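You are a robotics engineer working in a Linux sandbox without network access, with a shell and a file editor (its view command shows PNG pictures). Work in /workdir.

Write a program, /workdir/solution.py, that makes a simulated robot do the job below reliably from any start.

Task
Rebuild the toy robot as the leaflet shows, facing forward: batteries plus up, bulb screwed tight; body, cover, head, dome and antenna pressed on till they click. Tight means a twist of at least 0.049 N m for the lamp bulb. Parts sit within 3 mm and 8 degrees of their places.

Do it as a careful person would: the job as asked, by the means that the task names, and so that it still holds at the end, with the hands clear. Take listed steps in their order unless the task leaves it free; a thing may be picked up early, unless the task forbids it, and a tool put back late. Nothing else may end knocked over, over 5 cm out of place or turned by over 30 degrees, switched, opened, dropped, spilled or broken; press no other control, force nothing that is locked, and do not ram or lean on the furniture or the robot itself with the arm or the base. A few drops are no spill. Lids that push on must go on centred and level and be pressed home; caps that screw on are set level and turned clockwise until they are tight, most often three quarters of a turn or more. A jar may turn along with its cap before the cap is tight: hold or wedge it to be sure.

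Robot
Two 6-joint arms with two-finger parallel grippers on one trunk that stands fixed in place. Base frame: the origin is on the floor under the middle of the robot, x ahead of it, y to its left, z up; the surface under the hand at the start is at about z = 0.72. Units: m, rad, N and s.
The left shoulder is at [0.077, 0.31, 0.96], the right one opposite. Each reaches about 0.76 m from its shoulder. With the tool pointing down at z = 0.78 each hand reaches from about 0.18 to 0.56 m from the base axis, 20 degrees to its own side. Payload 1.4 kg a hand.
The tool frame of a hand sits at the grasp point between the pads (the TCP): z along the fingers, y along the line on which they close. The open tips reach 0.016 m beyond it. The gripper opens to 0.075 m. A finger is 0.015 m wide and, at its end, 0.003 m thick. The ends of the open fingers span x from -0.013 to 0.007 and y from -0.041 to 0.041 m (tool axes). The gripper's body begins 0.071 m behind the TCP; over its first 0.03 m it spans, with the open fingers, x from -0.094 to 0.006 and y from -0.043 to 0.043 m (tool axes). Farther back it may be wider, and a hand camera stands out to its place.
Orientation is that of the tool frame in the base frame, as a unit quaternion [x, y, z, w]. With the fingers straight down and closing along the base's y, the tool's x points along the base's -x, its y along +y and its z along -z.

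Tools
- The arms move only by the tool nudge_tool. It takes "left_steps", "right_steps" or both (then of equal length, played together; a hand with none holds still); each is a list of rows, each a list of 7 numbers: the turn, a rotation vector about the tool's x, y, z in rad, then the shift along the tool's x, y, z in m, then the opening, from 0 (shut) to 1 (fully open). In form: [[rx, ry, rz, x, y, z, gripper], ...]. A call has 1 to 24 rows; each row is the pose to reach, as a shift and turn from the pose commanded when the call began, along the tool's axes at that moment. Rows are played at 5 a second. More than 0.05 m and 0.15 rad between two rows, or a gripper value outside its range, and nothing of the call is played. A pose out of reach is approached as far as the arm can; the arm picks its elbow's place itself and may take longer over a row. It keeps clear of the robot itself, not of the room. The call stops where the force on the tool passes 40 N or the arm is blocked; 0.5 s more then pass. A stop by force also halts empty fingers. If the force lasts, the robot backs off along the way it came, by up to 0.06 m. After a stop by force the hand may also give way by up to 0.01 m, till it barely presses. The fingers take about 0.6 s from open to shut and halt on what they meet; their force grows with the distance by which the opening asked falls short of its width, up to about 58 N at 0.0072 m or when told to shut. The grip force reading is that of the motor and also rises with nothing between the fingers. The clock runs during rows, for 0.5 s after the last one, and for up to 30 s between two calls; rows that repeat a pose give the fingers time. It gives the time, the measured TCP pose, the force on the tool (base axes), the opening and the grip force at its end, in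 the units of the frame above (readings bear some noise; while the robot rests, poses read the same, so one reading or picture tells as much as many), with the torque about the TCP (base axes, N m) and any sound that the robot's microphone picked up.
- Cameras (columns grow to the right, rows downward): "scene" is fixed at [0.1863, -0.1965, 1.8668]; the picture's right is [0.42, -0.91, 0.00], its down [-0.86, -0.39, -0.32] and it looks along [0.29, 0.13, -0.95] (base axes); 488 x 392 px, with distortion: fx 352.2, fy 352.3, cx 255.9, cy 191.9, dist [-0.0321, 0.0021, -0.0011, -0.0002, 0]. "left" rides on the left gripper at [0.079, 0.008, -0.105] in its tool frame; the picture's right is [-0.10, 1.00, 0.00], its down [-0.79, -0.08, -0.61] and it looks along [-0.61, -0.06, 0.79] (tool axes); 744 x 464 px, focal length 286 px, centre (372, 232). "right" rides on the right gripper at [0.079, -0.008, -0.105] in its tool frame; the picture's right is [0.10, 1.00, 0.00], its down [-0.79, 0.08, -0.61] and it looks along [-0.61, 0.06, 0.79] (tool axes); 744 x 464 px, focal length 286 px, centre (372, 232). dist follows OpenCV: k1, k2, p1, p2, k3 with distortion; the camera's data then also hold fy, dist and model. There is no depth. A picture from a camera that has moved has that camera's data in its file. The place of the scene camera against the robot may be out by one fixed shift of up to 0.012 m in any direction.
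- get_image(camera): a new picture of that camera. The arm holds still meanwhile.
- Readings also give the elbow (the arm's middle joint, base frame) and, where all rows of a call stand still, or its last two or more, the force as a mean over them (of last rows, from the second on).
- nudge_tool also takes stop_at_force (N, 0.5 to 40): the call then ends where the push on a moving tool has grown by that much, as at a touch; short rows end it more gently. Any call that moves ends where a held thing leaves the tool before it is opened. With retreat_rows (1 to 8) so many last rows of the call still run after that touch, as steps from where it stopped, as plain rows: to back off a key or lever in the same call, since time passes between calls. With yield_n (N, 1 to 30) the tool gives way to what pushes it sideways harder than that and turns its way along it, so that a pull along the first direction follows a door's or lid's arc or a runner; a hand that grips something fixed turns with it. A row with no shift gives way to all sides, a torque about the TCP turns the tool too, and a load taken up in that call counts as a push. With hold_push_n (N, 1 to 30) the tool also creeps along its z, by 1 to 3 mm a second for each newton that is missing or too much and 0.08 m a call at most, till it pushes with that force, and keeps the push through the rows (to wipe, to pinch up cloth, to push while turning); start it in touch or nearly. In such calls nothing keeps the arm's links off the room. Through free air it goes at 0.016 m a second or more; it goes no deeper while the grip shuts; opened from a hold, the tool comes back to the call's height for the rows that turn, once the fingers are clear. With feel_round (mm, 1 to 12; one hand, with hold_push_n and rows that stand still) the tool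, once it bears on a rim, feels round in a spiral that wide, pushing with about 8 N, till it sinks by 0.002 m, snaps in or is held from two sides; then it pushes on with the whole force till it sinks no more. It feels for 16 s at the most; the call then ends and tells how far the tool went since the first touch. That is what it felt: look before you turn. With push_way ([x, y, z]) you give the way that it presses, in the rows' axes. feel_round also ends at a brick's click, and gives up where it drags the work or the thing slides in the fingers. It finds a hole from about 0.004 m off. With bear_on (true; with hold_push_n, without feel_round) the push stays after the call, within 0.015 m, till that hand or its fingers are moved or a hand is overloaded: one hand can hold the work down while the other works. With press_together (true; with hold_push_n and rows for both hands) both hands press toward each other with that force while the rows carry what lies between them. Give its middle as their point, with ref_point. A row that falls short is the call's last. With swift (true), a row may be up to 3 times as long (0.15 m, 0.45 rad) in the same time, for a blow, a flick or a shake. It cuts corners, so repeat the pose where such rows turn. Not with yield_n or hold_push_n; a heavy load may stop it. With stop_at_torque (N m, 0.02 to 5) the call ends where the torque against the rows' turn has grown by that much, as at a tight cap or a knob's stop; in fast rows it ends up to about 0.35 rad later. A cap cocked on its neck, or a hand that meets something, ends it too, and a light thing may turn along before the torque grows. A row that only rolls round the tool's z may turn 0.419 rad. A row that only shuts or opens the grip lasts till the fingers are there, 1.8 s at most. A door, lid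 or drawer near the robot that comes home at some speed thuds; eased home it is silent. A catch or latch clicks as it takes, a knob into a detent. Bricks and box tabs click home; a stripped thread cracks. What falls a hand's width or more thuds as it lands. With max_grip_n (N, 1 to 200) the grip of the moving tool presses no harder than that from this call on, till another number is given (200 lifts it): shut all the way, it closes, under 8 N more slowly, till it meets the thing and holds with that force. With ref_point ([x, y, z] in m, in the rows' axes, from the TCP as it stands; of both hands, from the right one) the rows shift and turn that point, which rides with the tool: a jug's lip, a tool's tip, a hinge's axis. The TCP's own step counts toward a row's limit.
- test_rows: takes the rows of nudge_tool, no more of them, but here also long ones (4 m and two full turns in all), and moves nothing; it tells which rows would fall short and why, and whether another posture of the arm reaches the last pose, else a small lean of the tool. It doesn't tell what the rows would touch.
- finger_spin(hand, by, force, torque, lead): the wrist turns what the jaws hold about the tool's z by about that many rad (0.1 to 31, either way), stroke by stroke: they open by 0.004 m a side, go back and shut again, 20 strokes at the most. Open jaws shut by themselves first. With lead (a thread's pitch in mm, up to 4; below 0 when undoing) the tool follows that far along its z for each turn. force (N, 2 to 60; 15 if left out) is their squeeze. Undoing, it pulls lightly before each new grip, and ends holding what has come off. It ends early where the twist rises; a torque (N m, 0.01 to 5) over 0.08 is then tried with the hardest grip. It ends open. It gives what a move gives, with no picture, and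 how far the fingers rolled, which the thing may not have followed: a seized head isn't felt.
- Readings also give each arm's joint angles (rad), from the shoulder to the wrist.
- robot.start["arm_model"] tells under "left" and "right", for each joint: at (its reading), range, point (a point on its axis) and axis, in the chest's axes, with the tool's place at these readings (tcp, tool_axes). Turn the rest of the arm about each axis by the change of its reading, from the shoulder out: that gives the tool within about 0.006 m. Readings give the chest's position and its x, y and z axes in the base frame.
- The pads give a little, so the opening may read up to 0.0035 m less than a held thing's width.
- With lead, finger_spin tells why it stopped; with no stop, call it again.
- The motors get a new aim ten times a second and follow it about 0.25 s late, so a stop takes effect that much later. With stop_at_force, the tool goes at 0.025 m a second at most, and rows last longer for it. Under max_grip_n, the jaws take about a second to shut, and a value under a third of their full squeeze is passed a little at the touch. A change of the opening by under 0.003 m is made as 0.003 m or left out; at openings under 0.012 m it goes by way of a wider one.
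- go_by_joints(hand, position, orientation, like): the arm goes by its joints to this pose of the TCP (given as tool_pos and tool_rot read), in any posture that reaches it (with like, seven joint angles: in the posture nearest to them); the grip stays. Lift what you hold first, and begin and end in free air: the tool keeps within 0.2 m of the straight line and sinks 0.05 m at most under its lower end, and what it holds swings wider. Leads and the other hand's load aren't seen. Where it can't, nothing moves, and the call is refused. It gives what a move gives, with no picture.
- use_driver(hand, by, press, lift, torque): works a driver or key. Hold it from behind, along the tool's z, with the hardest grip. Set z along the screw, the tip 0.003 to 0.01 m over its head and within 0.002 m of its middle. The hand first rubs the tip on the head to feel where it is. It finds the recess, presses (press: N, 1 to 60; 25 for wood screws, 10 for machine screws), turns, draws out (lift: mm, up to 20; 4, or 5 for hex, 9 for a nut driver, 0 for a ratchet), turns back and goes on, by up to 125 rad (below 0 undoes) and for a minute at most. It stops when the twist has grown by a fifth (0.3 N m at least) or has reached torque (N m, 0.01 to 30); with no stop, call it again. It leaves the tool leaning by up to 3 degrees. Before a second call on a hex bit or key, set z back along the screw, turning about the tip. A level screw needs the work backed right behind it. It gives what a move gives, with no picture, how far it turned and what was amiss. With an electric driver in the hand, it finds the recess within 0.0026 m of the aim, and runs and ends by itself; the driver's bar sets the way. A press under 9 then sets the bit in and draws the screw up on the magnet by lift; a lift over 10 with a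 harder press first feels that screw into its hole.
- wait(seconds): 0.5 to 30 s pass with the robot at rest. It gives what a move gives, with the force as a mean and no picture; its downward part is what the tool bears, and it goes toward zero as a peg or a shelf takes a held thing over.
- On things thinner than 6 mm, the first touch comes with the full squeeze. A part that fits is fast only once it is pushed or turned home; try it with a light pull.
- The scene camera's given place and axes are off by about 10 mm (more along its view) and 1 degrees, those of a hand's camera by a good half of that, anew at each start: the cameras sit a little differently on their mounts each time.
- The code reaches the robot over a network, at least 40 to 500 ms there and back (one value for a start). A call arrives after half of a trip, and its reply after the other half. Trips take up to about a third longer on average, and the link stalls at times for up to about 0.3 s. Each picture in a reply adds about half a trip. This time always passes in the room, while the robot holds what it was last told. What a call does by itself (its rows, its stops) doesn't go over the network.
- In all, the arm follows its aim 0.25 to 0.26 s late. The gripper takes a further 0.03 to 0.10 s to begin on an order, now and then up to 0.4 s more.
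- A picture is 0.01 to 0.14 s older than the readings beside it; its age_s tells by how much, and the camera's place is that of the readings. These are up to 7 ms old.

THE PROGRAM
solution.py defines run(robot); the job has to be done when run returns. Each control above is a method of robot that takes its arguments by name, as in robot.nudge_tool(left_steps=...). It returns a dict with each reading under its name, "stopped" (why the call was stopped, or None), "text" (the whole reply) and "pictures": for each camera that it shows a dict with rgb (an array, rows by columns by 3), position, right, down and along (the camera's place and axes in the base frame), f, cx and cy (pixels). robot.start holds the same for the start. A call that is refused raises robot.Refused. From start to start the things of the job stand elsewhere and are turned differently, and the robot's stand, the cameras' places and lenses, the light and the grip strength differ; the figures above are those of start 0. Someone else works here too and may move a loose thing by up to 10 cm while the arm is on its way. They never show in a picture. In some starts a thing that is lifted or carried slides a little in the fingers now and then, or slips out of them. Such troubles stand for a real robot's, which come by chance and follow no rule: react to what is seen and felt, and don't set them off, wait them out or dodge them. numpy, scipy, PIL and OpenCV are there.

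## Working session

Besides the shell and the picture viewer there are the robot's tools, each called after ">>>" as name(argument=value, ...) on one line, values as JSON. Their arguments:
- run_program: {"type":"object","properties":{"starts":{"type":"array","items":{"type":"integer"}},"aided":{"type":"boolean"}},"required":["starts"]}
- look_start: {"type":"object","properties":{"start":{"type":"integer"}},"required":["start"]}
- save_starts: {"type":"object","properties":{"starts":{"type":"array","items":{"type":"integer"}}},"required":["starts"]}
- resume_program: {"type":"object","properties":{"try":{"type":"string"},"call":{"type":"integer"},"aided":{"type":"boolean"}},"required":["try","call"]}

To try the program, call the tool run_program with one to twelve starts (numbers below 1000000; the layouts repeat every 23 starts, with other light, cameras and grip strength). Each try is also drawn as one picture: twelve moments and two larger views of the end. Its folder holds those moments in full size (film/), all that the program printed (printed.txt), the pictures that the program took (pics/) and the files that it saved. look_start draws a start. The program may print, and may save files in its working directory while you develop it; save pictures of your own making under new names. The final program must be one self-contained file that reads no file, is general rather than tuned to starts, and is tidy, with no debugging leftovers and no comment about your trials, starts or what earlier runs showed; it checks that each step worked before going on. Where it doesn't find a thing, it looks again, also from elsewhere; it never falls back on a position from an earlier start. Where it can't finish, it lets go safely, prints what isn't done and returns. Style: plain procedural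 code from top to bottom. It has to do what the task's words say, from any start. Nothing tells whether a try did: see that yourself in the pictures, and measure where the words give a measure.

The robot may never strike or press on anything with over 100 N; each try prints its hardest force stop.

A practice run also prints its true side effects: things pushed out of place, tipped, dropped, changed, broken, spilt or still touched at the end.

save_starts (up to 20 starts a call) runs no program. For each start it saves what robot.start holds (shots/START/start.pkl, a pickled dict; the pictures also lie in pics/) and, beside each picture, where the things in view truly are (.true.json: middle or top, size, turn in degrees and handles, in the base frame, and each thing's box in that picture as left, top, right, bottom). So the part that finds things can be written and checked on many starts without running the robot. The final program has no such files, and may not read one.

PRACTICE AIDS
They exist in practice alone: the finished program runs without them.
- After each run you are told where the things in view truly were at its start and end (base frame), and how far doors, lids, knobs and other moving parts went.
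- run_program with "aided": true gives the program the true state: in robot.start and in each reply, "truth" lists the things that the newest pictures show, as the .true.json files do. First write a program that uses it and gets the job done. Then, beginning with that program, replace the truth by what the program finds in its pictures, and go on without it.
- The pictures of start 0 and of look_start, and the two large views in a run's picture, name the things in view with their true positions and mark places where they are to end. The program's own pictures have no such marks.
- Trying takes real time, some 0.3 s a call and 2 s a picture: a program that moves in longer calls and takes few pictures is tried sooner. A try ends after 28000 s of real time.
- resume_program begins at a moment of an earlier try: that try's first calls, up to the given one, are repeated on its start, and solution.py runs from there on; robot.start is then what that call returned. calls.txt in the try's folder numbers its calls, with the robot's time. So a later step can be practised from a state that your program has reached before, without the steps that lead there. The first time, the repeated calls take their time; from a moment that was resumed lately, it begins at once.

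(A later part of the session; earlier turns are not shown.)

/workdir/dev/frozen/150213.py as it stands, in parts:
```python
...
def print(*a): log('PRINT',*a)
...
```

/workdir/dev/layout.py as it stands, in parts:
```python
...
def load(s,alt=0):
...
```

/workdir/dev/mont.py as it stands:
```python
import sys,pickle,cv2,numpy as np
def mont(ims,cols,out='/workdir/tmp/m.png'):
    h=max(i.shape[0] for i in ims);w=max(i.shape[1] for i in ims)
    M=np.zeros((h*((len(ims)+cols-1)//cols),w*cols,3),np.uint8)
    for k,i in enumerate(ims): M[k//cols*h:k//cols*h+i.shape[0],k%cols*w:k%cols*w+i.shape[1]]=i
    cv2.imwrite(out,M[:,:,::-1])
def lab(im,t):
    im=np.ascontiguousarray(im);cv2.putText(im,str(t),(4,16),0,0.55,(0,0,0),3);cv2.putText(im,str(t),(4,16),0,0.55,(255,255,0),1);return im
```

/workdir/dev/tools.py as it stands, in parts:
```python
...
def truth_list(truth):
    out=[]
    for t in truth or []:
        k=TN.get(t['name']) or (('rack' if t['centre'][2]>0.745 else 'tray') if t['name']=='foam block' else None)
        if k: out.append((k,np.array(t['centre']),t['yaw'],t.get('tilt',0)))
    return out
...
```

View /workdir/runs/016_start10/film.png

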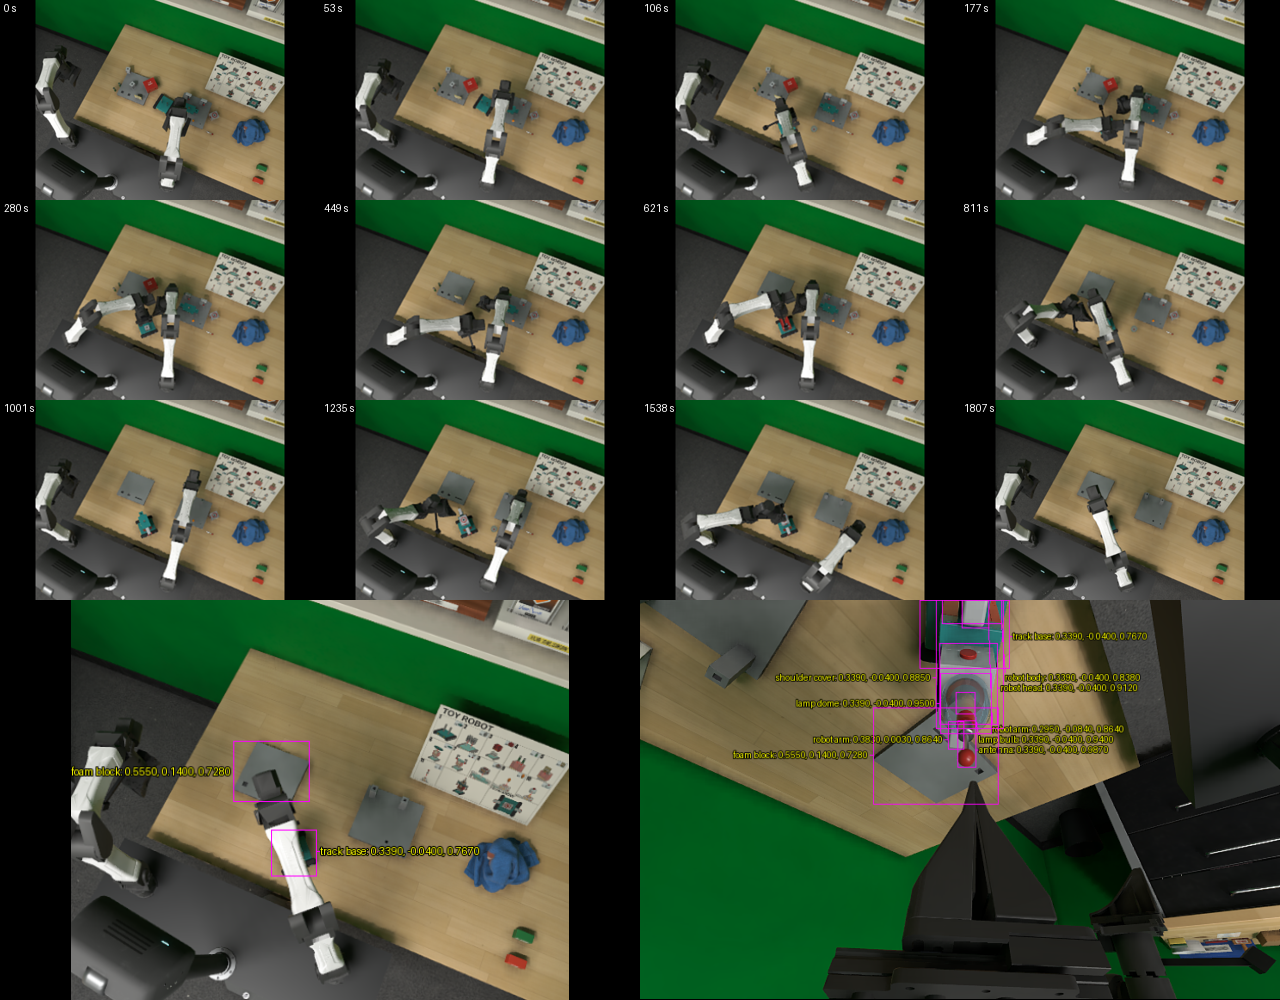

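```bash
cd /workdir && cat > dev/lg.sh <<'E'
# usage: lg.sh RUN FROMSTEP TOSTEP [extra grep -v patterns]
d=$(ls -d /workdir/runs/*$1 | tail -1)
sed -n "/STEP $2 /,/STEP $(($3+1)) /p" $d/log.txt | grep -v -e ' look:' -e 'glide:' -e 'aim_camera' -e 'every row is in' -e 'lead_in $' -e ' inspect [a-z]' -e 'take_hold [a-z]' -e 'put_in[ :]' -e 'let_go [a-z]' -e 'put_down[ :]' ${4:+-e "$4"} ${5:+-e "$5"} | sed -e 's/ [0-9]*s\] */] /' -e 's/look_at_toy: //' | cut -c1-${W:-150}
E
W=260 bash dev/lg.sh 016_start10 8 13 'press: [12]*[046] '
```

```text
[473] ======== STEP 8 ('arm', 'cover', (51, 0, -44), 0)
[476] inspect: arm 2 True doubt 2.7 rivals 0 est [607, -322, 780] y-90 t2 true [620, -320, 779] y-90 t2
[476] plan: arm 2 cost 2.6 right w40 lean 24>22 last True to [ 0.29 -0.08  0.83] pad [10. -2. 82.]
[481] bring 1 [0.2 -0.1 0.1 7.1 0.8 -11.5] > [0.2 0.4 0.1 -0.7 0.5 -1.8]
[484] bring 2 [0.1 0.2 0.2 0.3 1.0 -2.1] > [0.0 0.5 0.1 -0.8 1.8 -0.3]
[485] take_hold: width 39.0/40.0 force 21.7 off [-0.1 0.5 0.1 0.4 -0.0 -0.1]
[487] check_hold arm 2 0.83 moved [0.2 -0.4 0.9 -1.0 -0.2 1.0] w39.0 est [606, -323, 806] y-91 t2 true [617, -321, 804] y-90 t2
[487] plan: arm 2 cost 0.8 right w39 lean 24>22 last True to [ 0.29 -0.08  0.83] pad [10. -3. 83.]
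[491] check_hold arm 2 0.83 moved [-0.3 0.7 -0.5 0.0 -0.0 -0.2] w39.0 est [274, -89, 887] y-134 t2 true [287, -89, 888] y-133 t3
[495] off [-1.4 -0.1 0.8 8.7 -0.7 24.0] doubt 0.53
[501] bring 6 [-0.9 -1.0 -0.8 6.8 6.4 -8.0] > [-0.1 -0.1 0.2 0.4 0.8 -0.1]
[503] off [-0.2 -0.1 -0.0 0.3 -0.2 15.8] doubt 0.45
[508] bring 5 [-0.0 -0.2 0.0 0.5 0.6 -1.6] > [0.5 -0.4 0.4 1.2 1.3 0.8]
[509] dip: 7.4 z 883.5 F[-0.2, 0.4, -0.6]
[511] off [0.2 -1.7 -0.3 1.3 0.7 5.8] doubt 0.48
[514] off [0.2 -0.0 -0.0 1.0 0.9 0.5] doubt 0.46
[517] let_go: est [280, -84, 864] y-134 t0 true [294, -84, 864] y-135 t1
[519] off [2.0 1.4 0.0 1.0 1.5 0.4] doubt 1.06
[519] ======== STEP 9 ('arm', 'cover', (-51, 0, -44), 180)
[522] inspect: arm 1 True doubt 2.3 rivals 0 est [607, -216, 780] y-89 t1 true [621, -216, 779] y-90 t2
[522] plan: arm 1 cost 3.0 right w40 lean 23>23 last True to [ 0.36 -0.    0.83] pad [10. -2. 82.]
[527] bring 1 [0.1 0.1 0.5 5.0 3.6 -15.2] > [-0.0 0.2 0.3 -1.7 1.8 -1.1]
[530] bring 2 [-0.0 0.4 0.3 -1.1 1.0 -1.2] > [0.1 0.4 0.3 -1.4 0.6 -0.7]
[531] take_hold: width 39.0/40.0 force 22.2 off [-0.1 0.5 -0.0 1.6 -0.0 0.2]
[533] check_hold arm 1 0.84 moved [0.6 -0.4 1.0 -0.7 -0.1 0.2] w39.0 est [608, -218, 808] y-91 t2 true [620, -217, 807] y-90 t2
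[533] plan: arm 1 cost 1.3 right w39 lean 24>23 last True to [ 0.36 -0.    0.83] pad [10. -1. 83.]
[539] check_hold arm 1 0.66 moved [-0.0 -1.6 0.1 0.7 -0.1 -0.8] w39.0 est [371, 10, 888] y46 t2 true [387, 8, 888] y46 t1
[543] off [-0.2 -0.1 -0.7 8.6 -2.6 24.9] doubt 0.52
[549] bring 6 [0.1 0.2 0.7 -7.7 -3.9 -8.9] > [0.0 0.2 0.3 -0.3 -0.1 -1.0]
[551] off [-0.4 -0.3 -0.4 1.3 -0.7 17.0] doubt 0.46
[556] bring 5 [0.1 0.5 0.4 -1.3 -0.1 -2.8] > [0.3 -0.1 2.1 -0.6 -0.2 -0.9]
[557] dip: 9.1 z 883.5 F[0.7, -0.2, 0.0]
[559] off [2.7 1.6 -1.4 1.4 -1.3 6.6] doubt 1.28
[562] off [-0.7 -1.0 -1.1 1.2 -0.2 1.9] doubt 0.60
[565] let_go: est [367, 5, 866] y45 t1 true [380, 4, 865] y46 t2
[567] off [2.0 1.0 -0.3 1.0 -0.8 1.6] doubt 1.43
[567] ======== STEP 10 ('head', 'cover', (0, 0, 20), 0)
[570] inspect: head True doubt 2.9 rivals 0 est [556, -420, 742] y135 t0 true [570, -419, 741] y135 t0
[570] plan: head cost 0.1 right w44 lean 15>15 last True to [ 0.32 -0.04  0.89] pad [ 1.  0. 24.]
[575] bring 1 [-0.2 -0.3 0.3 4.4 -0.6 -5.8] > [-0.0 0.1 0.3 -0.5 0.3 -1.3]
[577] take_hold: width 43.7/44.0 force 34.7 off [0.0 0.2 0.0 1.9 0.0 1.1]
[579] check_hold head 0.84 moved [-0.0 0.2 -0.2 -1.3 0.2 0.8] w43.7 est [557, -421, 770] y135 t0 true [571, -418, 770] y135 t0
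[579] plan: head cost 0.1 right w44 lean 15>15 last True to [ 0.32 -0.04  0.89] pad [ 1.  0. 26.]
[583] check_hold head 0.84 moved [0.1 0.2 0.1 0.1 0.0 -0.1] w43.7 est [323, -41, 932] y-134 t1 true [337, -41, 932] y-134 t0
[587] off [-0.1 -0.2 -0.1 0.9 0.9 20.9] doubt 0.36
[593] bring 6 [0.0 -0.2 0.1 0.1 1.7 -6.9] > [-0.0 -0.3 -0.0 0.1 -0.2 -0.6]
[595] off [-0.2 -0.1 -0.1 -0.6 0.1 14.5] doubt 0.32
[596] bring 1 [-0.1 -0.2 0.1 -0.4 -0.1 -2.3] > [0.2 -0.6 0.2 0.0 -0.1 0.8]
[597] dip: 7.4 z 897.9 F[-1.6, -1.2, 0.4]
[599] off [-0.4 -1.0 -0.3 0.1 0.1 8.5] doubt 0.29
[600] dip: -2.2 z 900.4 F[0.1, 0.7, -0.2]
[604] bring 4 [0.2 -0.8 0.4 -0.3 0.6 1.5] > [-0.1 -0.7 -0.4 0.1 0.1 -0.3]
[605] dip: 8.5 z 897.9 F[-2.0, -1.1, 0.1]
[607] off [-0.5 -1.0 0.4 -0.0 0.0 8.2] doubt 0.29
[608] dip: -2.2 z 900.6 F[0.1, 0.8, -0.5]
[613] bring 5 [0.1 -0.8 -0.3 -0.2 0.7 1.4] > [0.1 -0.7 -0.0 0.1 0.0 0.9]
[614] dip: 7.3 z 897.7 F[-0.8, -0.4, 0.0]
[616] off [-0.5 -1.2 0.0 -0.2 0.0 8.0] doubt 0.29
[621] TEXT nudge_tool heard: snap
[621] press: 18 at [321.4 -40.1 887.1] lean 14.8 F[-1.6, 0.3, 14.7]
[622] press: 22 at [321.  -39.8 886.2] lean 14.7 F[-1.8, -1.7, 20.3]
[624] press: 30 at [318.1 -41.5 880.1] lean 13.6 F[-0.8, 0.2, 26.5]
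[627] off [0.1 -0.0 -0.1 -0.3 0.0 0.3] doubt 0.30
[630] let_go: est [323, -39, 912] y-134 t0 true [337, -40, 912] y-134 t0
[632] off [-0.2 0.1 0.6 -0.3 0.2 0.2] doubt 0.33
[632] press_on_top 
[637] bring 1 [-0.3 -0.5 -0.0 -0.7 -0.6 -9.4] > [0.1 -0.1 0.2 -0.2 -0.2 0.8]
[638] dip: 7.0 z 930.4 F[-1.2, -2.8, -0.2]
[642] press: 18 at [321.7 -39.8 926.9] lean 1.3 F[-0.3, 0.1, 17.8]
[643] press: 22 at [321.1 -39.5 926.3] lean 1.4 F[-1.1, -1.9, 20.8]
[645] press: 30 at [319.1 -39.4 920.1] lean 2.2 F[-0.6, -0.9, 28.9]
[649] off [0.4 0.2 0.2 -0.1 0.5 0.4] doubt 0.33
[649] ======== STEP 11 ('bulb', 'head', (0, 0, 32), 0)
[653] inspect: bulb True doubt 2.3 rivals 0 est [473, -305, 742] y-1 t1 true [488, -305, 742] y-90 t0
[653] plan: bulb cost 1.2 right w15 lean 1>0 last True to [ 0.32 -0.04  0.92] pad [-0.  1. 30.]
[658] bring 1 [0.5 -0.0 0.8 0.2 1.0 -11.8] > [0.1 -0.2 0.1 0.8 0.6 0.8]
[661] bring 2 [0.1 0.3 0.0 -0.6 -0.3 -2.2] > [0.1 0.0 0.1 2.4 0.5 1.2]
[662] take_hold: width 14.3/14.6 force 11.8 off [-0.0 0.0 -0.0 -2.2 0.0 -1.2]
[664] check_hold bulb 0.77 moved [-0.1 -1.8 -0.0 -0.5 0.1 0.1] w14.3 est [471, -305, 771] y105 t1 true [485, -305, 771] y-90 t0
[664] plan: bulb cost 1.0 right w14 lean 1>2 last True to [ 0.32 -0.04  0.92] pad [-0.  3. 28.]
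[668] check_hold bulb 0.64 moved [-0.0 0.2 -0.0 -0.1 0.0 0.0] w14.3 est [324, -40, 955] y-134 t0 true [338, -40, 956] y46 t1
[672] off [1.5 0.5 0.4 -0.6 1.1 18.7] doubt 0.45
[674] bring 2 [0.7 1.4 -0.4 -1.1 0.6 -6.7] > [0.7 -0.1 -0.7 0.3 -0.2 -0.2]
[676] off [-0.2 -0.9 0.1 0.0 -1.9 11.6] doubt 3.12
[681] bring 5 [0.5 -0.8 -0.1 1.5 -1.2 -1.4] > [0.9 -0.5 0.1 0.1 -0.3 -0.9]
[682] dip: 9.1 z 925.3 F[-3.3, -2.6, -0.7]
[684] off [0.6 -1.8 0.2 0.1 -0.0 3.6] doubt 0.64
[687] off [0.8 0.2 0.1 0.5 0.2 3.3] doubt 0.54
[690] let_go: est [323, -40, 940] y-134 t1 true [337, -40, 941] y47 t0
[692] off [-0.0 -0.0 1.9 0.4 -0.0 3.7] doubt 0.63
[692] screw_tight 
[698] bring 1 [0.8 0.1 0.8 -1.3 1.8 -10.5] > [0.3 -0.1 0.2 -0.6 1.2 1.9]
[701] bring 2 [0.2 -0.1 0.2 -0.5 0.8 1.7] > [-0.1 -0.1 0.2 -0.5 -0.2 -1.2]
[702] TEXT finger_spin fingers rolled: 0.75 / strokes: 3 / stopped: the grip shut on nothing
[705] off [-0.4 -0.1 3.5 0.3 -0.1 3.1] doubt 1.30
[706] TEXT finger_spin fingers rolled: 0.035 / strokes: 2 / stopped: the grip shut on nothing
[709] off [-0.2 -0.0 5.1 0.1 0.1 3.2] doubt 1.02
[710] TEXT finger_spin fingers rolled: 0.0 / strokes: 0 / stopped: the jaws are shut, and hold nothing
[713] off [-0.1 -0.1 3.0 0.1 -0.0 3.4] doubt 1.10
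[714] ======== STEP 12 ('dome', 'head', (0, 0, 40), 0)
[718] inspect: dome True doubt 2.1 rivals 0 est [375, -209, 739] y15 t180 true [388, -210, 739] y42 t180
[718] plan: dome cost 6.5 right w40 lean 45>45 last False to [0.32 0.12 0.74] pad [-0.  6.  7.]
[724] bring 1 [0.1 -0.1 0.0 1.1 5.5 -6.0] > [0.3 -0.3 0.0 0.6 0.9 1.1]
[726] take_hold: width 38.5/40.0 force 16.0 off [-0.0 0.6 -0.1 0.3 0.0 1.0]
[728] check_hold dome 0.79 moved [0.1 0.9 -0.3 0.2 0.0 -0.4] w38.5 est [373, -210, 770] y1 t179 true [387, -210, 770] y43 t180
[728] plan: dome cost 5.8 right w38 lean 44>46 last False to [0.32 0.12 0.74] pad [-0.  6.  7.]
[730] PRINT Trying again: the right arm has no clear way.
[730] recover 
[730] plan: dome cost 5.8 right w38 lean 44>46 last False to [0.32 0.25 0.74] pad [-0.  6.  7.]
[731] TEXT test_rows right hand would fall short: row 15 (row 15: joint 6 at its end (1 is at the shoulder); short by 0.023 m and 3.264 rad; another posture of the arm reaches the last pose)
[734] check_hold dome 0.72 moved [-0.3 -1.3 -0.3 -0.2 0.1 -0.0] w38.5 est [310, 270, 765] y-157 t89 true [322, 268, 764] y-158 t89
[738] let_go: est [311, 271, 741] y-158 t90 true [322, 268, 764] y-158 t89
[745] inspect: dome True doubt 1.8 rivals 0 est [303, 263, 740] y-152 t89 true [315, 263, 739] y-152 t90
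[745] plan: dome cost 2.6 left w40 lean 37>50 last True to [ 0.33 -0.04  0.93] pad [-0.  8. 19.]
[747] TEXT test_rows left hand would fall short: row 15, 16, 17, 18, 19, 20 (row 15: joint 6 at its end (1 is at the shoulder); short by 0.009 m and 3.194 rad; another posture of the arm reaches the last pose)
[751] bring 1 [0.1 -0.8 0.1 5.9 -2.7 -5.1] > [-0.2 -0.3 -0.3 2.0 -1.8 1.6]
[754] bring 2 [-0.3 -0.3 -0.4 2.4 -1.8 0.8] > [-0.4 0.3 -0.5 1.8 -1.6 0.7]
[755] take_hold: width 38.5/40.0 force 16.7 off [-0.1 0.2 0.0 2.2 -0.0 0.8]
[757] check_hold dome 0.81 moved [0.3 0.4 0.3 0.1 -0.1 -1.0] w38.5 est [300, 263, 770] y-152 t90 true [312, 261, 769] y-152 t90
[757] plan: dome cost 1.9 left w38 lean 37>50 last True to [ 0.33 -0.04  0.93] pad [ 0.  6. 20.]
[761] check_hold dome 0.70 moved [0.0 0.6 -0.3 0.1 0.0 0.1] w38.5 est [330, -45, 981] y-134 t4 true [345, -47, 981] y-42 t3
[766] off [-1.1 0.5 0.2 1.0 5.6 32.0] doubt 0.41
[772] bring 6 [-1.1 -0.4 -0.1 -4.2 5.4 -24.8] > [-0.1 -0.0 -0.8 0.2 0.3 -1.1]
[774] off [-0.2 0.0 0.3 0.8 0.1 8.1] doubt 0.32
[779] bring 5 [-0.2 -0.1 -0.3 0.3 0.7 -2.9] > [-0.9 -0.2 -0.1 -0.0 -0.0 1.8]
[780] dip: 4.4 z 931.7 F[-1.3, 1.8, 1.3]
[782] off [-0.9 -0.0 2.1 -0.1 0.2 1.8] doubt 0.41
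[783] dip: -2.2 z 933.2 F[-0.1, -0.5, 0.5]
[788] bring 5 [-0.6 -0.4 -2.0 -0.1 0.0 2.0] > [-0.2 -0.5 -2.4 -0.2 0.1 -0.2]
[789] dip: 6.5 z 931.9 F[-2.0, 0.8, 1.5]
[791] off [-0.9 -0.2 2.3 0.0 0.3 1.8] doubt 0.33
[792] dip: -2.2 z 932.4 F[-0.9, 0.6, -1.0]
[797] bring 5 [-0.5 -0.7 -2.3 0.3 0.3 2.9] > [-0.7 -0.1 -1.6 0.5 0.2 1.4]
[798] dip: 4.8 z 931.9 F[-1.6, 2.1, 2.3]
[800] off [-0.8 0.3 1.8 -0.1 0.4 1.7] doubt 0.29
[803] off [0.1 -0.0 0.3 0.3 0.7 1.4] doubt 0.27
[806] let_go: est [327, -41, 951] y-133 t2 true [340, -42, 952] y-43 t2
[808] off [0.7 -0.7 -1.0 0.8 -0.1 1.5] doubt 0.41
[808] press_on_top 
[816] bring 2 [-0.5 -0.4 -0.2 0.7 1.1 -11.9] > [-0.0 -0.3 0.1 0.5 0.5 0.3]
[817] dip: 7.0 z 971.9 F[-1.4, -1.3, 1.1]
[821] TEXT nudge_tool heard: snap
[821] press: 18 at [324.1 -44.2 966.5] lean 6.2 F[-3.0, 0.0, 16.6]
[822] press: 22 at [322.7 -44.6 964.7] lean 6.3 F[0.1, 1.3, 21.2]
[824] press: 30 at [321.9 -43.9 959.6] lean 6.3 F[0.1, -0.2, 28.5]
[828] off [2.7 -0.8 -0.3 1.2 0.8 -2.9] doubt 1.36
[828] ======== STEP 13 ('antenna', 'dome', (0, 0, 31), 0)
[831] inspect: antenna True doubt 2.6 rivals 0 est [442, -433, 726] y-5 t91 true [456, -433, 726] y87 t90
[831] plan: antenna cost 5.3 right w11 lean 31>59 last True to [ 0.33 -0.04  0.96] pad [-0. 13. 16.]
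[837] bring 1 [0.5 -0.2 -0.1 2.2 10.1 -14.6] > [0.4 -0.0 -0.2 0.1 0.1 -0.5]
[839] take_hold: width 10.9/10.6 force 23.7 off [-0.0 0.3 0.1 0.3 -0.0 1.3]
[841] check_hold antenna 0.75 moved [-0.4 0.9 1.3 0.1 0.2 -1.1] w10.9 est [441, -432, 756] y-6 t92 true [455, -432, 755] y-178 t90
[841] plan: antenna cost 3.3 right w11 lean 31>60 last True to [ 0.33 -0.04  0.96] pad [-0. 13. 16.]
[842] TEXT test_rows right hand would fall short: row 19, 20 (row 19: joint 6 at its end (1 is at the shoulder); short by 0.015 m and 3.159 rad; another posture of the arm reaches the last pose)
[845] check_hold antenna 0.72 moved [0.1 -1.2 -0.3 0.1 0.0 -0.0] w10.9 est [327, -40, 1001] y-134 t0 true [341, -39, 1001] y-87 t1
[850] off [-0.8 1.2 -0.4 -2.6 0.3 15.8] doubt 0.63
[852] bring 2 [-1.4 0.3 0.4 -2.3 -1.8 -3.8] > [-0.2 -0.2 0.6 0.1 -0.4 -0.3]
[854] off [-0.1 -0.1 -0.4 0.2 -0.2 12.2] doubt 0.48
[856] bring 2 [0.1 -0.1 0.4 0.2 -0.1 -2.0] > [0.2 -0.2 0.3 0.0 0.1 -0.5]
[857] dip: 8.7 z 966.3 F[-3.0, -0.7, 1.4]
[859] off [-0.8 -0.9 -0.2 -0.5 -0.7 5.6] doubt 0.41
[862] off [-0.3 0.6 0.2 -0.8 -1.0 5.8] doubt 0.37
[865] let_go: est [325, -39, 991] y-134 t1 true [339, -40, 991] y-86 t1
[867] off [0.3 2.4 -0.0 -1.5 -0.4 1.8] doubt 0.56
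[867] press_on_top 
[879] bring 6 [-0.5 -0.3 -0.2 -0.2 1.0 -11.7] > [-1.2 -0.8 -0.1 0.1 -1.3 -1.1]
[880] dip: 7.0 z 1011.4 F[-4.5, -3.2, -3.2]
[884] press: 18 at [ 320.2  -40.7 1007.1] lean 14.2 F[1.4, 1.6, 19.9]
[885] press: 22 at [ 319.3  -41.1 1006.2] lean 13.9 F[-0.7, -1.1, 20.4]
[887] press: 30 at [ 317.7  -41.3 1000. ] lean 13.0 F[-4.1, -2.5, 24.8]
[891] off [0.4 1.3 -0.6 -0.9 -0.0 1.0] doubt 0.98
```

```bash
cd /workdir && cat > dev/tr.py <<'E'
"""usage: tr.py RUN kind from to : the truth of a kind over the calls"""
exec(open('/workdir/dev/full.py').read());exec(open('/workdir/dev/tools.py').read())
import glob
d=glob.glob(f'/workdir/runs/*{sys.argv[1]}')[-1];REC,SNAP=pickle.load(open(d+'/rec.pkl','rb'));last=None
for r in REC:
    if int(sys.argv[3])<=r[0]<=int(sys.argv[4]) and r[1]=='get_image':
        s=' | '.join(f"{k} {np.round(c*1e3,1).tolist()} y{y:.0f} t{t:.0f}" for k,c,y,t in truth_list(r[3].get('truth')) if k in sys.argv[2].split(','))
        if s and s!=last: print(r[0],s);last=s
E
python dev/tr.py 016_start10 bulb,antenna,dome 668 900; grep -e '^\[6[12][0-9] .*press' -e '^\[8[18][0-9] .*press' runs/016_start10/log.txt; python dev/see.py 016_start10 858:antenna:50 859:antenna:50 866:antenna:50 867:antenna:50 890:antenna:50 891:antenna:50
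```

```text
668 bulb [338.0, -40.0, 956.0] y46 t1 | dome [388.0, -210.0, 739.0] y42 t180 | antenna [456.0, -433.0, 726.0] y87 t90
675 bulb [336.0, -38.0, 949.0] y47 t1 | dome [388.0, -210.0, 739.0] y42 t180 | antenna [456.0, -433.0, 726.0] y87 t90
683 bulb [337.0, -39.0, 941.0] y47 t1 | dome [388.0, -210.0, 739.0] y42 t180 | antenna [456.0, -433.0, 726.0] y87 t90
686 bulb [337.0, -40.0, 941.0] y47 t0 | dome [388.0, -210.0, 739.0] y42 t180 | antenna [456.0, -433.0, 726.0] y87 t90
704 bulb [340.0, -41.0, 941.0] y1 t1 | dome [388.0, -210.0, 739.0] y42 t180 | antenna [456.0, -433.0, 726.0] y87 t90
705 bulb [340.0, -41.0, 941.0] y1 t1 | antenna [456.0, -433.0, 726.0] y87 t90
708 bulb [340.0, -41.0, 941.0] y-34 t1 | antenna [456.0, -433.0, 726.0] y87 t90
718 bulb [340.0, -41.0, 941.0] y-34 t1 | dome [388.0, -210.0, 739.0] y42 t180 | antenna [456.0, -433.0, 726.0] y87 t90
728 bulb [340.0, -41.0, 941.0] y-34 t1 | dome [387.0, -210.0, 770.0] y43 t180 | antenna [456.0, -433.0, 726.0] y87 t90
734 bulb [340.0, -41.0, 941.0] y-34 t1 | dome [322.0, 268.0, 764.0] y-158 t89 | antenna [456.0, -433.0, 726.0] y87 t90
739 bulb [340.0, -41.0, 941.0] y-34 t1 | dome [315.0, 263.0, 739.0] y-152 t90 | antenna [456.0, -433.0, 726.0] y87 t90
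745 dome [315.0, 263.0, 739.0] y-152 t90 | antenna [456.0, -433.0, 726.0] y87 t90
757 dome [312.0, 261.0, 769.0] y-152 t90 | antenna [456.0, -433.0, 726.0] y87 t90
761 bulb [340.0, -41.0, 941.0] y-34 t1 | dome [345.0, -47.0, 981.0] y-42 t3 | antenna [456.0, -433.0, 726.0] y87 t90
765 bulb [340.0, -41.0, 941.0] y-34 t1 | dome [345.0, -47.0, 982.0] y-42 t3 | antenna [456.0, -433.0, 726.0] y87 t90
773 bulb [340.0, -41.0, 941.0] y-34 t1 | dome [340.0, -42.0, 958.0] y-42 t2 | antenna [456.0, -433.0, 726.0] y87 t90
781 bulb [340.0, -41.0, 941.0] y-34 t1 | dome [341.0, -41.0, 952.0] y-42 t3 | antenna [456.0, -433.0, 726.0] y87 t90
790 bulb [340.0, -41.0, 941.0] y-34 t1 | dome [341.0, -42.0, 952.0] y-41 t3 | antenna [456.0, -433.0, 726.0] y87 t90
799 bulb [340.0, -41.0, 941.0] y-34 t1 | dome [341.0, -42.0, 952.0] y-42 t3 | antenna [456.0, -433.0, 726.0] y87 t90
802 bulb [340.0, -41.0, 941.0] y-34 t2 | dome [340.0, -42.0, 952.0] y-43 t2 | antenna [456.0, -433.0, 726.0] y87 t90
807 bulb [340.0, -41.0, 941.0] y-34 t1 | dome [340.0, -41.0, 952.0] y-43 t1 | antenna [456.0, -433.0, 726.0] y87 t90
827 bulb [339.0, -40.0, 940.0] y-34 t0 | dome [339.0, -40.0, 950.0] y-43 t0 | antenna [456.0, -433.0, 726.0] y87 t90
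831 antenna [456.0, -433.0, 726.0] y87 t90
841 antenna [455.0, -432.0, 755.0] y-178 t90
845 bulb [339.0, -40.0, 940.0] y-34 t0 | dome [339.0, -40.0, 950.0] y-43 t0 | antenna [341.0, -39.0, 1001.0] y-87 t1
853 bulb [339.0, -40.0, 940.0] y-34 t0 | dome [339.0, -40.0, 950.0] y-43 t0 | antenna [339.0, -41.0, 997.0] y-87 t1
858 bulb [339.0, -40.0, 940.0] y-34 t0 | dome [339.0, -40.0, 950.0] y-43 t0 | antenna [340.0, -40.0, 990.0] y-87 t2
859 bulb [339.0, -40.0, 940.0] y-34 t0 | dome [339.0, -40.0, 950.0] y-43 t0 | antenna [340.0, -40.0, 991.0] y-87 t2
861 bulb [339.0, -40.0, 940.0] y-34 t0 | dome [339.0, -40.0, 950.0] y-43 t0 | antenna [339.0, -40.0, 991.0] y-86 t1
866 bulb [339.0, -40.0, 940.0] y-34 t0 | dome [339.0, -40.0, 950.0] y-43 t0 | antenna [339.0, -40.0, 987.0] y-86 t0
890 bulb [339.0, -40.0, 940.0] y-34 t0 | dome [339.0, -40.0, 950.0] y-43 t0 | antenna [339.0, -40.0, 987.0] y-84 t0
[618 1154s]  press: 6 at [322.2 -39.1 896.6] lean 15.8 F[1.3, 0.1, 5.1]
[619 1156s]  press: 10 at [321.8 -39.3 894.3] lean 15.5 F[-1.2, -0.4, 7.9]
[620 1158s]  press: 14 at [322.1 -39.9 892.1] lean 15.3 F[-0.1, 0.2, 13.0]
[621 1160s]  press: 18 at [321.4 -40.1 887.1] lean 14.8 F[-1.6, 0.3, 14.7]
[622 1162s]  press: 22 at [321.  -39.8 886.2] lean 14.7 F[-1.8, -1.7, 20.3]
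[623 1164s]  press: 26 at [319.3 -40.9 884.1] lean 14.3 F[0.7, 1.1, 24.7]
[624 1165s]  press: 30 at [318.1 -41.5 880.1] lean 13.6 F[-0.8, 0.2, 26.5]
[818 1643s]  press: 6 at [325.6 -42.  971.1] lean 6.7 F[-0.6, -0.9, 5.8]
[819 1645s]  press: 10 at [324.9 -43.  969.4] lean 6.4 F[-1.7, -0.5, 9.0]
[881 1790s]  press: 6 at [ 324.2  -38.  1010.7] lean 15.4 F[-0.2, 0.2, 4.2]
[882 1792s]  press: 10 at [ 322.4  -39.  1009.2] lean 14.8 F[-1.6, -1.9, 6.8]
[883 1794s]  press: 14 at [ 320.8  -40.1 1008.3] lean 14.4 F[-0.1, -0.8, 13.3]
[884 1796s]  press: 18 at [ 320.2  -40.7 1007.1] lean 14.2 F[1.4, 1.6, 19.9]
[885 1798s]  press: 22 at [ 319.3  -41.1 1006.2] lean 13.9 F[-0.7, -1.1, 20.4]
[886 1800s]  press: 26 at [ 318.1  -41.3 1002.6] lean 13.2 F[-1.4, -0.5, 22.9]
[887 1802s]  press: 30 at [ 317.7  -41.3 1000. ] lean 13.0 F[-4.1, -2.5, 24.8]
```

View /workdir/tmp/m.png

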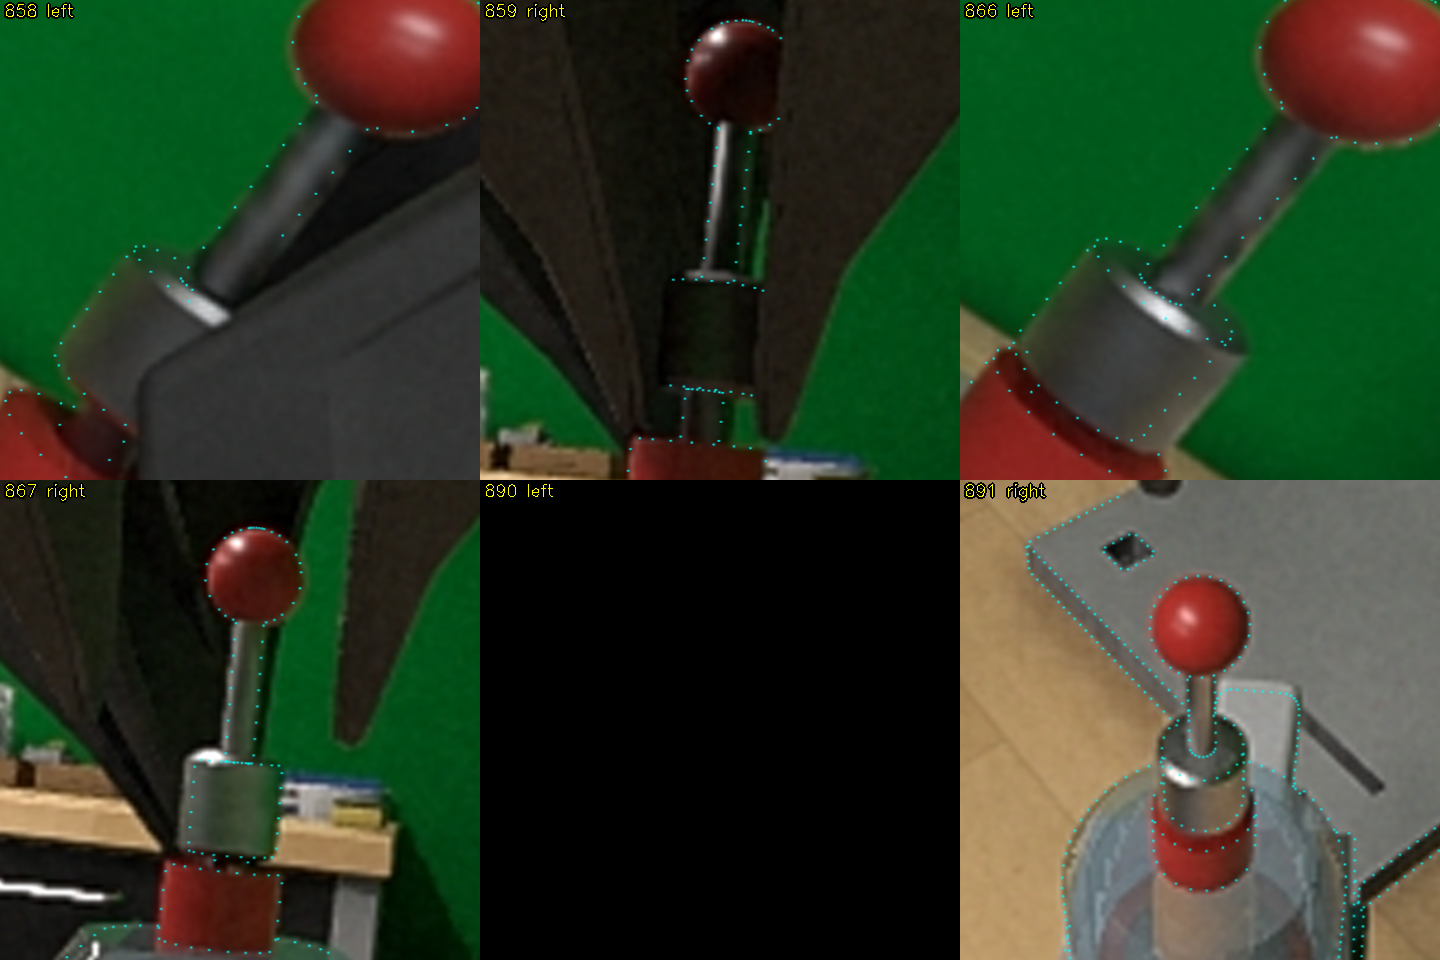

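```bash
cd /workdir && W=200 bash dev/lg.sh 016_start22 3 3 | head -30; echo; W=200 bash dev/lg.sh 016_start2 3 3 'bring' | head -90
```

```text
[170] ======== STEP 3 ('body', 'base', (0, 0, 80), 0)
[176] inspect: body True doubt 3.0 rivals 0 est [665, 66, 762] y65 t91 true [643, 73, 762] y66 t90
[176] plan: None
[176] PRINT Trying again: the body cannot be gripped as it lies.
[176] recover 
[179] inspect: body True doubt 3.0 rivals 0 est [665, 66, 762] y65 t91 true [643, 73, 762] y66 t90
[179] plan: None
[179] PRINT Trying again: the body cannot be gripped as it lies.
[179] recover 
[182] inspect: body True doubt 3.0 rivals 0 est [665, 66, 762] y66 t91 true [643, 73, 762] y66 t90
[182] plan: None
[182] PRINT Trying again: the body cannot be gripped as it lies.
[182] recover 
[185] inspect: body True doubt 3.0 rivals 0 est [665, 66, 762] y66 t91 true [643, 73, 762] y66 t90
[185] plan: None
[185] PRINT Trying again: the body cannot be gripped as it lies.
[185] recover 
[188] inspect: body True doubt 3.0 rivals 0 est [665, 66, 762] y66 t91 true [643, 73, 762] y66 t90
[188] plan: None
[188] PRINT Trying again: the body cannot be gripped as it lies.
[188] recover 
[191] inspect: body True doubt 3.0 rivals 0 est [665, 66, 762] y66 t91 true [643, 73, 762] y66 t90
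[191] plan: None
[191] PRINT Trying again: the body cannot be gripped as it lies.
[191] recover 

[164] ======== STEP 3 ('body', 'base', (0, 0, 80), 0)
[167] inspect: body True doubt 2.4 rivals 0 est [598, 41, 763] y175 t90 true [605, 45, 762] y175 t90
[167] plan: body cost 6.8 left w70 lean 44>45 last False to [0.3  0.16 0.76] pad [ 7. 14. 35.]
[179] PRINT Trying again: the fingers did not get round the body.
[179] recover 
[183] inspect: body True doubt 2.3 rivals 0 est [599, 40, 762] y175 t90 true [609, 45, 762] y174 t90
[183] plan: body cost 7.8 left w70 lean 45>45 last False to [0.3  0.16 0.76] pad [ 7. 14. 35.]
[190] PRINT Trying again: the fingers did not get round the body.
[190] recover 
[194] inspect: body True doubt 2.4 rivals 0 est [603, 39, 762] y173 t90 true [610, 45, 762] y173 t90
[194] plan: body cost 8.1 left w70 lean 37>52 last False to [0.4  0.43 0.76] pad [ 6. 15. 35.]
[203] take_hold: width 70.3/70.0 force 37.8 off [-0.2 0.5 0.2 2.2 0.1 0.5]
[205] check_hold body 0.85 moved [-2.5 -0.7 1.0 -3.5 0.1 2.8] w70.3 est [608, 35, 794] y172 t88 true [616, 40, 794] y173 t88
[205] plan: body cost 7.0 left w70 lean 38>53 last False to [0.4  0.43 0.76] pad [ 9. 16. 35.]
[209] check_hold body 0.86 moved [-0.1 0.6 -0.1 -0.1 0.0 0.1] w70.3 est [359, 419, 781] y100 t90 true [364, 421, 780] y131 t90
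[213] let_go: est [360, 419, 760] y71 t90 true [364, 421, 780] y131 t90
[217] inspect: body True doubt 3.0 rivals 0 est [359, 417, 759] y-55 t90 true [364, 421, 759] y121 t90
[217] plan: body cost 3.7 left w52 lean 45>45 last False to [0.33 0.13 0.72] pad [31.  0. 37.]
[220] PRINT Trying again: the left arm has no clear way.
[220] recover 
[223] inspect: body True doubt 3.0 rivals 0 est [359, 417, 759] y-63 t90 true [364, 421, 759] y121 t90
[223] plan: body cost 3.9 left w52 lean 37>52 last False to [0.33 0.13 0.72] pad [37.  0. 58.]
[229] take_hold: width 52.6/52.3 force 35.1 off [0.0 -0.1 -0.0 -1.8 0.0 0.3]
[231] check_hold body 0.62 moved [0.3 -0.8 0.2 -0.4 0.3 1.0] w52.6 est [362, 418, 790] y-144 t91 true [366, 421, 790] y-151 t90
[231] plan: body cost 3.3 left w53 lean 38>53 last False to [0.33 0.13 0.72] pad [36. -0. 61.]
[235] check_hold body 0.58 moved [0.2 0.5 -0.1 -0.2 0.0 -0.2] w52.6 est [330, 130, 780] y68 t1 true [337, 135, 781] y68 t1
[239] let_go: est [330, 129, 758] y68 t1 true [337, 135, 781] y68 t1
[244] inspect: body True doubt 2.2 rivals 0 est [330, 129, 757] y68 t0 true [336, 134, 757] y68 t0
[244] plan: body cost 0.0 left w52 lean 0>0 last True to [ 0.32 -0.04  0.8 ] pad [-31.   0.  37.]
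[252] take_hold: width 52.8/52.3 force 34.6 off [-0.0 -0.0 0.1 -0.3 -0.0 -0.8]
[254] check_hold body 0.69 moved [0.5 -0.1 0.6 0.6 -0.0 -1.5] w52.8 est [329, 129, 790] y67 t1 true [336, 134, 788] y68 t0
[254] plan: body cost 0.0 left w53 lean 0>0 last True to [ 0.32 -0.04  0.8 ] pad [-31.  -0.  35.]
[255] TEXT test_rows left hand would fall short: row 15, 16, 17, 18, 19, 20 (row 15: joint 6 at its end (1 is at the shoulder); short by 0.009 m and 2.95 rad; another posture of the arm reaches the la
[258] check_hold body 0.60 moved [-0.1 -0.2 -0.2 0.2 0.0 0.0] w52.8 est [322, -41, 865] y-135 t1 true [327, -38, 863] y-134 t0
[262] off [-1.1 -5.8 0.3 -6.7 2.2 29.0] doubt 1.80
[270] off [0.2 -0.2 0.3 -2.2 2.2 19.4] doubt 1.28
[276] dip: 11.1 z 815.7 F[-0.5, 2.3, 0.5]
[278] off [-0.7 -0.2 0.2 -1.9 2.7 18.9] doubt 1.20
[279] dip: -2.2 z 820.5 F[0.8, -1.2, -0.8]
[286] dip: 11.3 z 815.3 F[-2.4, 2.5, 1.4]
[288] off [-0.7 0.1 0.1 -2.3 2.9 18.9] doubt 1.15
[289] dip: -2.2 z 817.1 F[-0.5, -0.6, -1.2]
[295] dip: 11.2 z 815.4 F[-3.4, 4.4, 0.6]
[297] off [-1.4 -0.2 0.0 -1.9 3.0 18.8] doubt 1.10
[298] dip: -2.2 z 818.5 F[-1.0, 2.3, -2.7]
[304] dip: 11.0 z 814.8 F[-1.3, -0.3, 1.4]
[306] off [0.0 -1.5 -1.5 -0.9 4.4 17.9] doubt 1.85
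[307] dip: -2.2 z 820.5 F[3.0, -4.0, 0.5]
[314] dip: 10.4 z 814.8 F[-2.0, 2.5, 1.7]
[316] off [-2.3 -0.5 1.9 -2.8 1.4 18.8] doubt 1.13
[317] dip: -2.2 z 820.6 F[0.7, -1.6, -1.1]
[324] dip: 11.4 z 815.5 F[-2.1, 4.6, 1.1]
[326] off [-0.7 0.2 0.1 -3.3 1.3 18.9] doubt 1.07
[327] dip: -2.2 z 816.5 F[-0.7, 0.7, -2.3]
[333] dip: 11.5 z 815.7 F[1.8, -3.6, 3.7]
[335] off [-1.9 0.2 0.0 -2.6 2.8 18.9] doubt 1.02
[336] dip: -2.2 z 819.2 F[-2.0, 1.4, -1.8]
[342] dip: 11.7 z 815.8 F[0.6, 0.5, 1.3]
[344] off [-2.9 0.6 -0.1 -2.1 2.9 19.0] doubt 1.00
[345] dip: -2.2 z 820.5 F[-0.8, 0.4, -1.3]
[352] dip: 11.2 z 815.6 F[-3.7, 5.3, 0.2]
[354] off [-0.8 -0.3 -0.4 -1.5 2.8 18.8] doubt 0.98
[355] dip: -2.2 z 818.7 F[-1.0, 1.0, -0.7]
[361] dip: 11.4 z 815.6 F[-0.3, 1.3, 2.2]
[363] off [-1.5 -0.2 0.2 -0.6 2.4 18.9] doubt 0.95
[364] dip: -2.2 z 820.7 F[-0.1, -0.1, -1.4]
[364] PRINT Trying again: the body does not go in.
[364] recover 
```

```bash
cd /workdir && sed -n '/^\[258 /,/^\[289 /p' runs/016_start2/log.txt | cut -c1-190; python dev/see.py 016_start2 261:body:130 262:body:130 277:body:130 278:body:130 363:body:130 362:body:130
```

```text
[258 501s]  look: l body=0.60
[258 501s]  check_hold body 0.60 moved [-0.1 -0.2 -0.2 0.2 0.0 0.0] w52.8 est [322, -41, 865] y-135 t1 true [327, -38, 863] y-134 t0
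[259 501s]  TEXT test_rows every row is in reach
[260 506s]  aim_camera: right dist 0.226 tilt 80
[261 506s]  look: l base=0.70 body=0.60
[262 506s]  look: r base=0.55 body=0.84
[262 506s]  look_at_toy: off [-1.1 -5.8 0.3 -6.7 2.2 29.0] doubt 1.80
[262 506s]  lead_in 
[263 509s]    glide: [0.2 0.1 -0.2 -0.7 0.2 -1.4] F[-0.7, 1.8, -1.6]
[268 530s]   bring 6 [3.3 -4.9 -0.2 -3.3 -2.8 -11.5] > [0.1 -0.0 -0.2 -0.3 0.2 -1.3]
[269 530s]   look: l base=0.67 body=0.63
[270 530s]   look: r base=0.55 body=0.80
[270 530s]   look_at_toy: off [0.2 -0.2 0.3 -2.2 2.2 19.4] doubt 1.28
[275 543s]   bring 5 [0.3 -0.0 -0.3 -1.2 0.4 -3.3] > [0.1 -0.3 -0.2 -1.3 0.7 -3.0]
[276 545s]   dip: 11.1 z 815.7 F[-0.5, 2.3, 0.5]
[277 545s]   look: l base=0.66 body=0.61
[278 545s]   look: r body=0.80
[278 545s]   look_at_toy: off [-0.7 -0.2 0.2 -1.9 2.7 18.9] doubt 1.20
[279 548s]   dip: -2.2 z 820.5 F[0.8, -1.2, -0.8]
[280 550s]    glide: [0.2 0.2 0.0 -1.1 0.8 -3.5] F[1.0, -2.6, -0.6]
[285 561s]   bring 6 [0.2 -0.2 -0.2 -2.5 2.3 -7.6] > [-0.3 -0.2 -0.1 -1.4 1.0 -3.2]
[286 564s]   dip: 11.3 z 815.3 F[-2.4, 2.5, 1.4]
[287 564s]   look: l base=0.67 body=0.60
[288 564s]   look: r body=0.79
[288 564s]   look_at_toy: off [-0.7 0.1 0.1 -2.3 2.9 18.9] doubt 1.15
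[289 567s]   dip: -2.2 z 817.1 F[-0.5, -0.6, -1.2]
```

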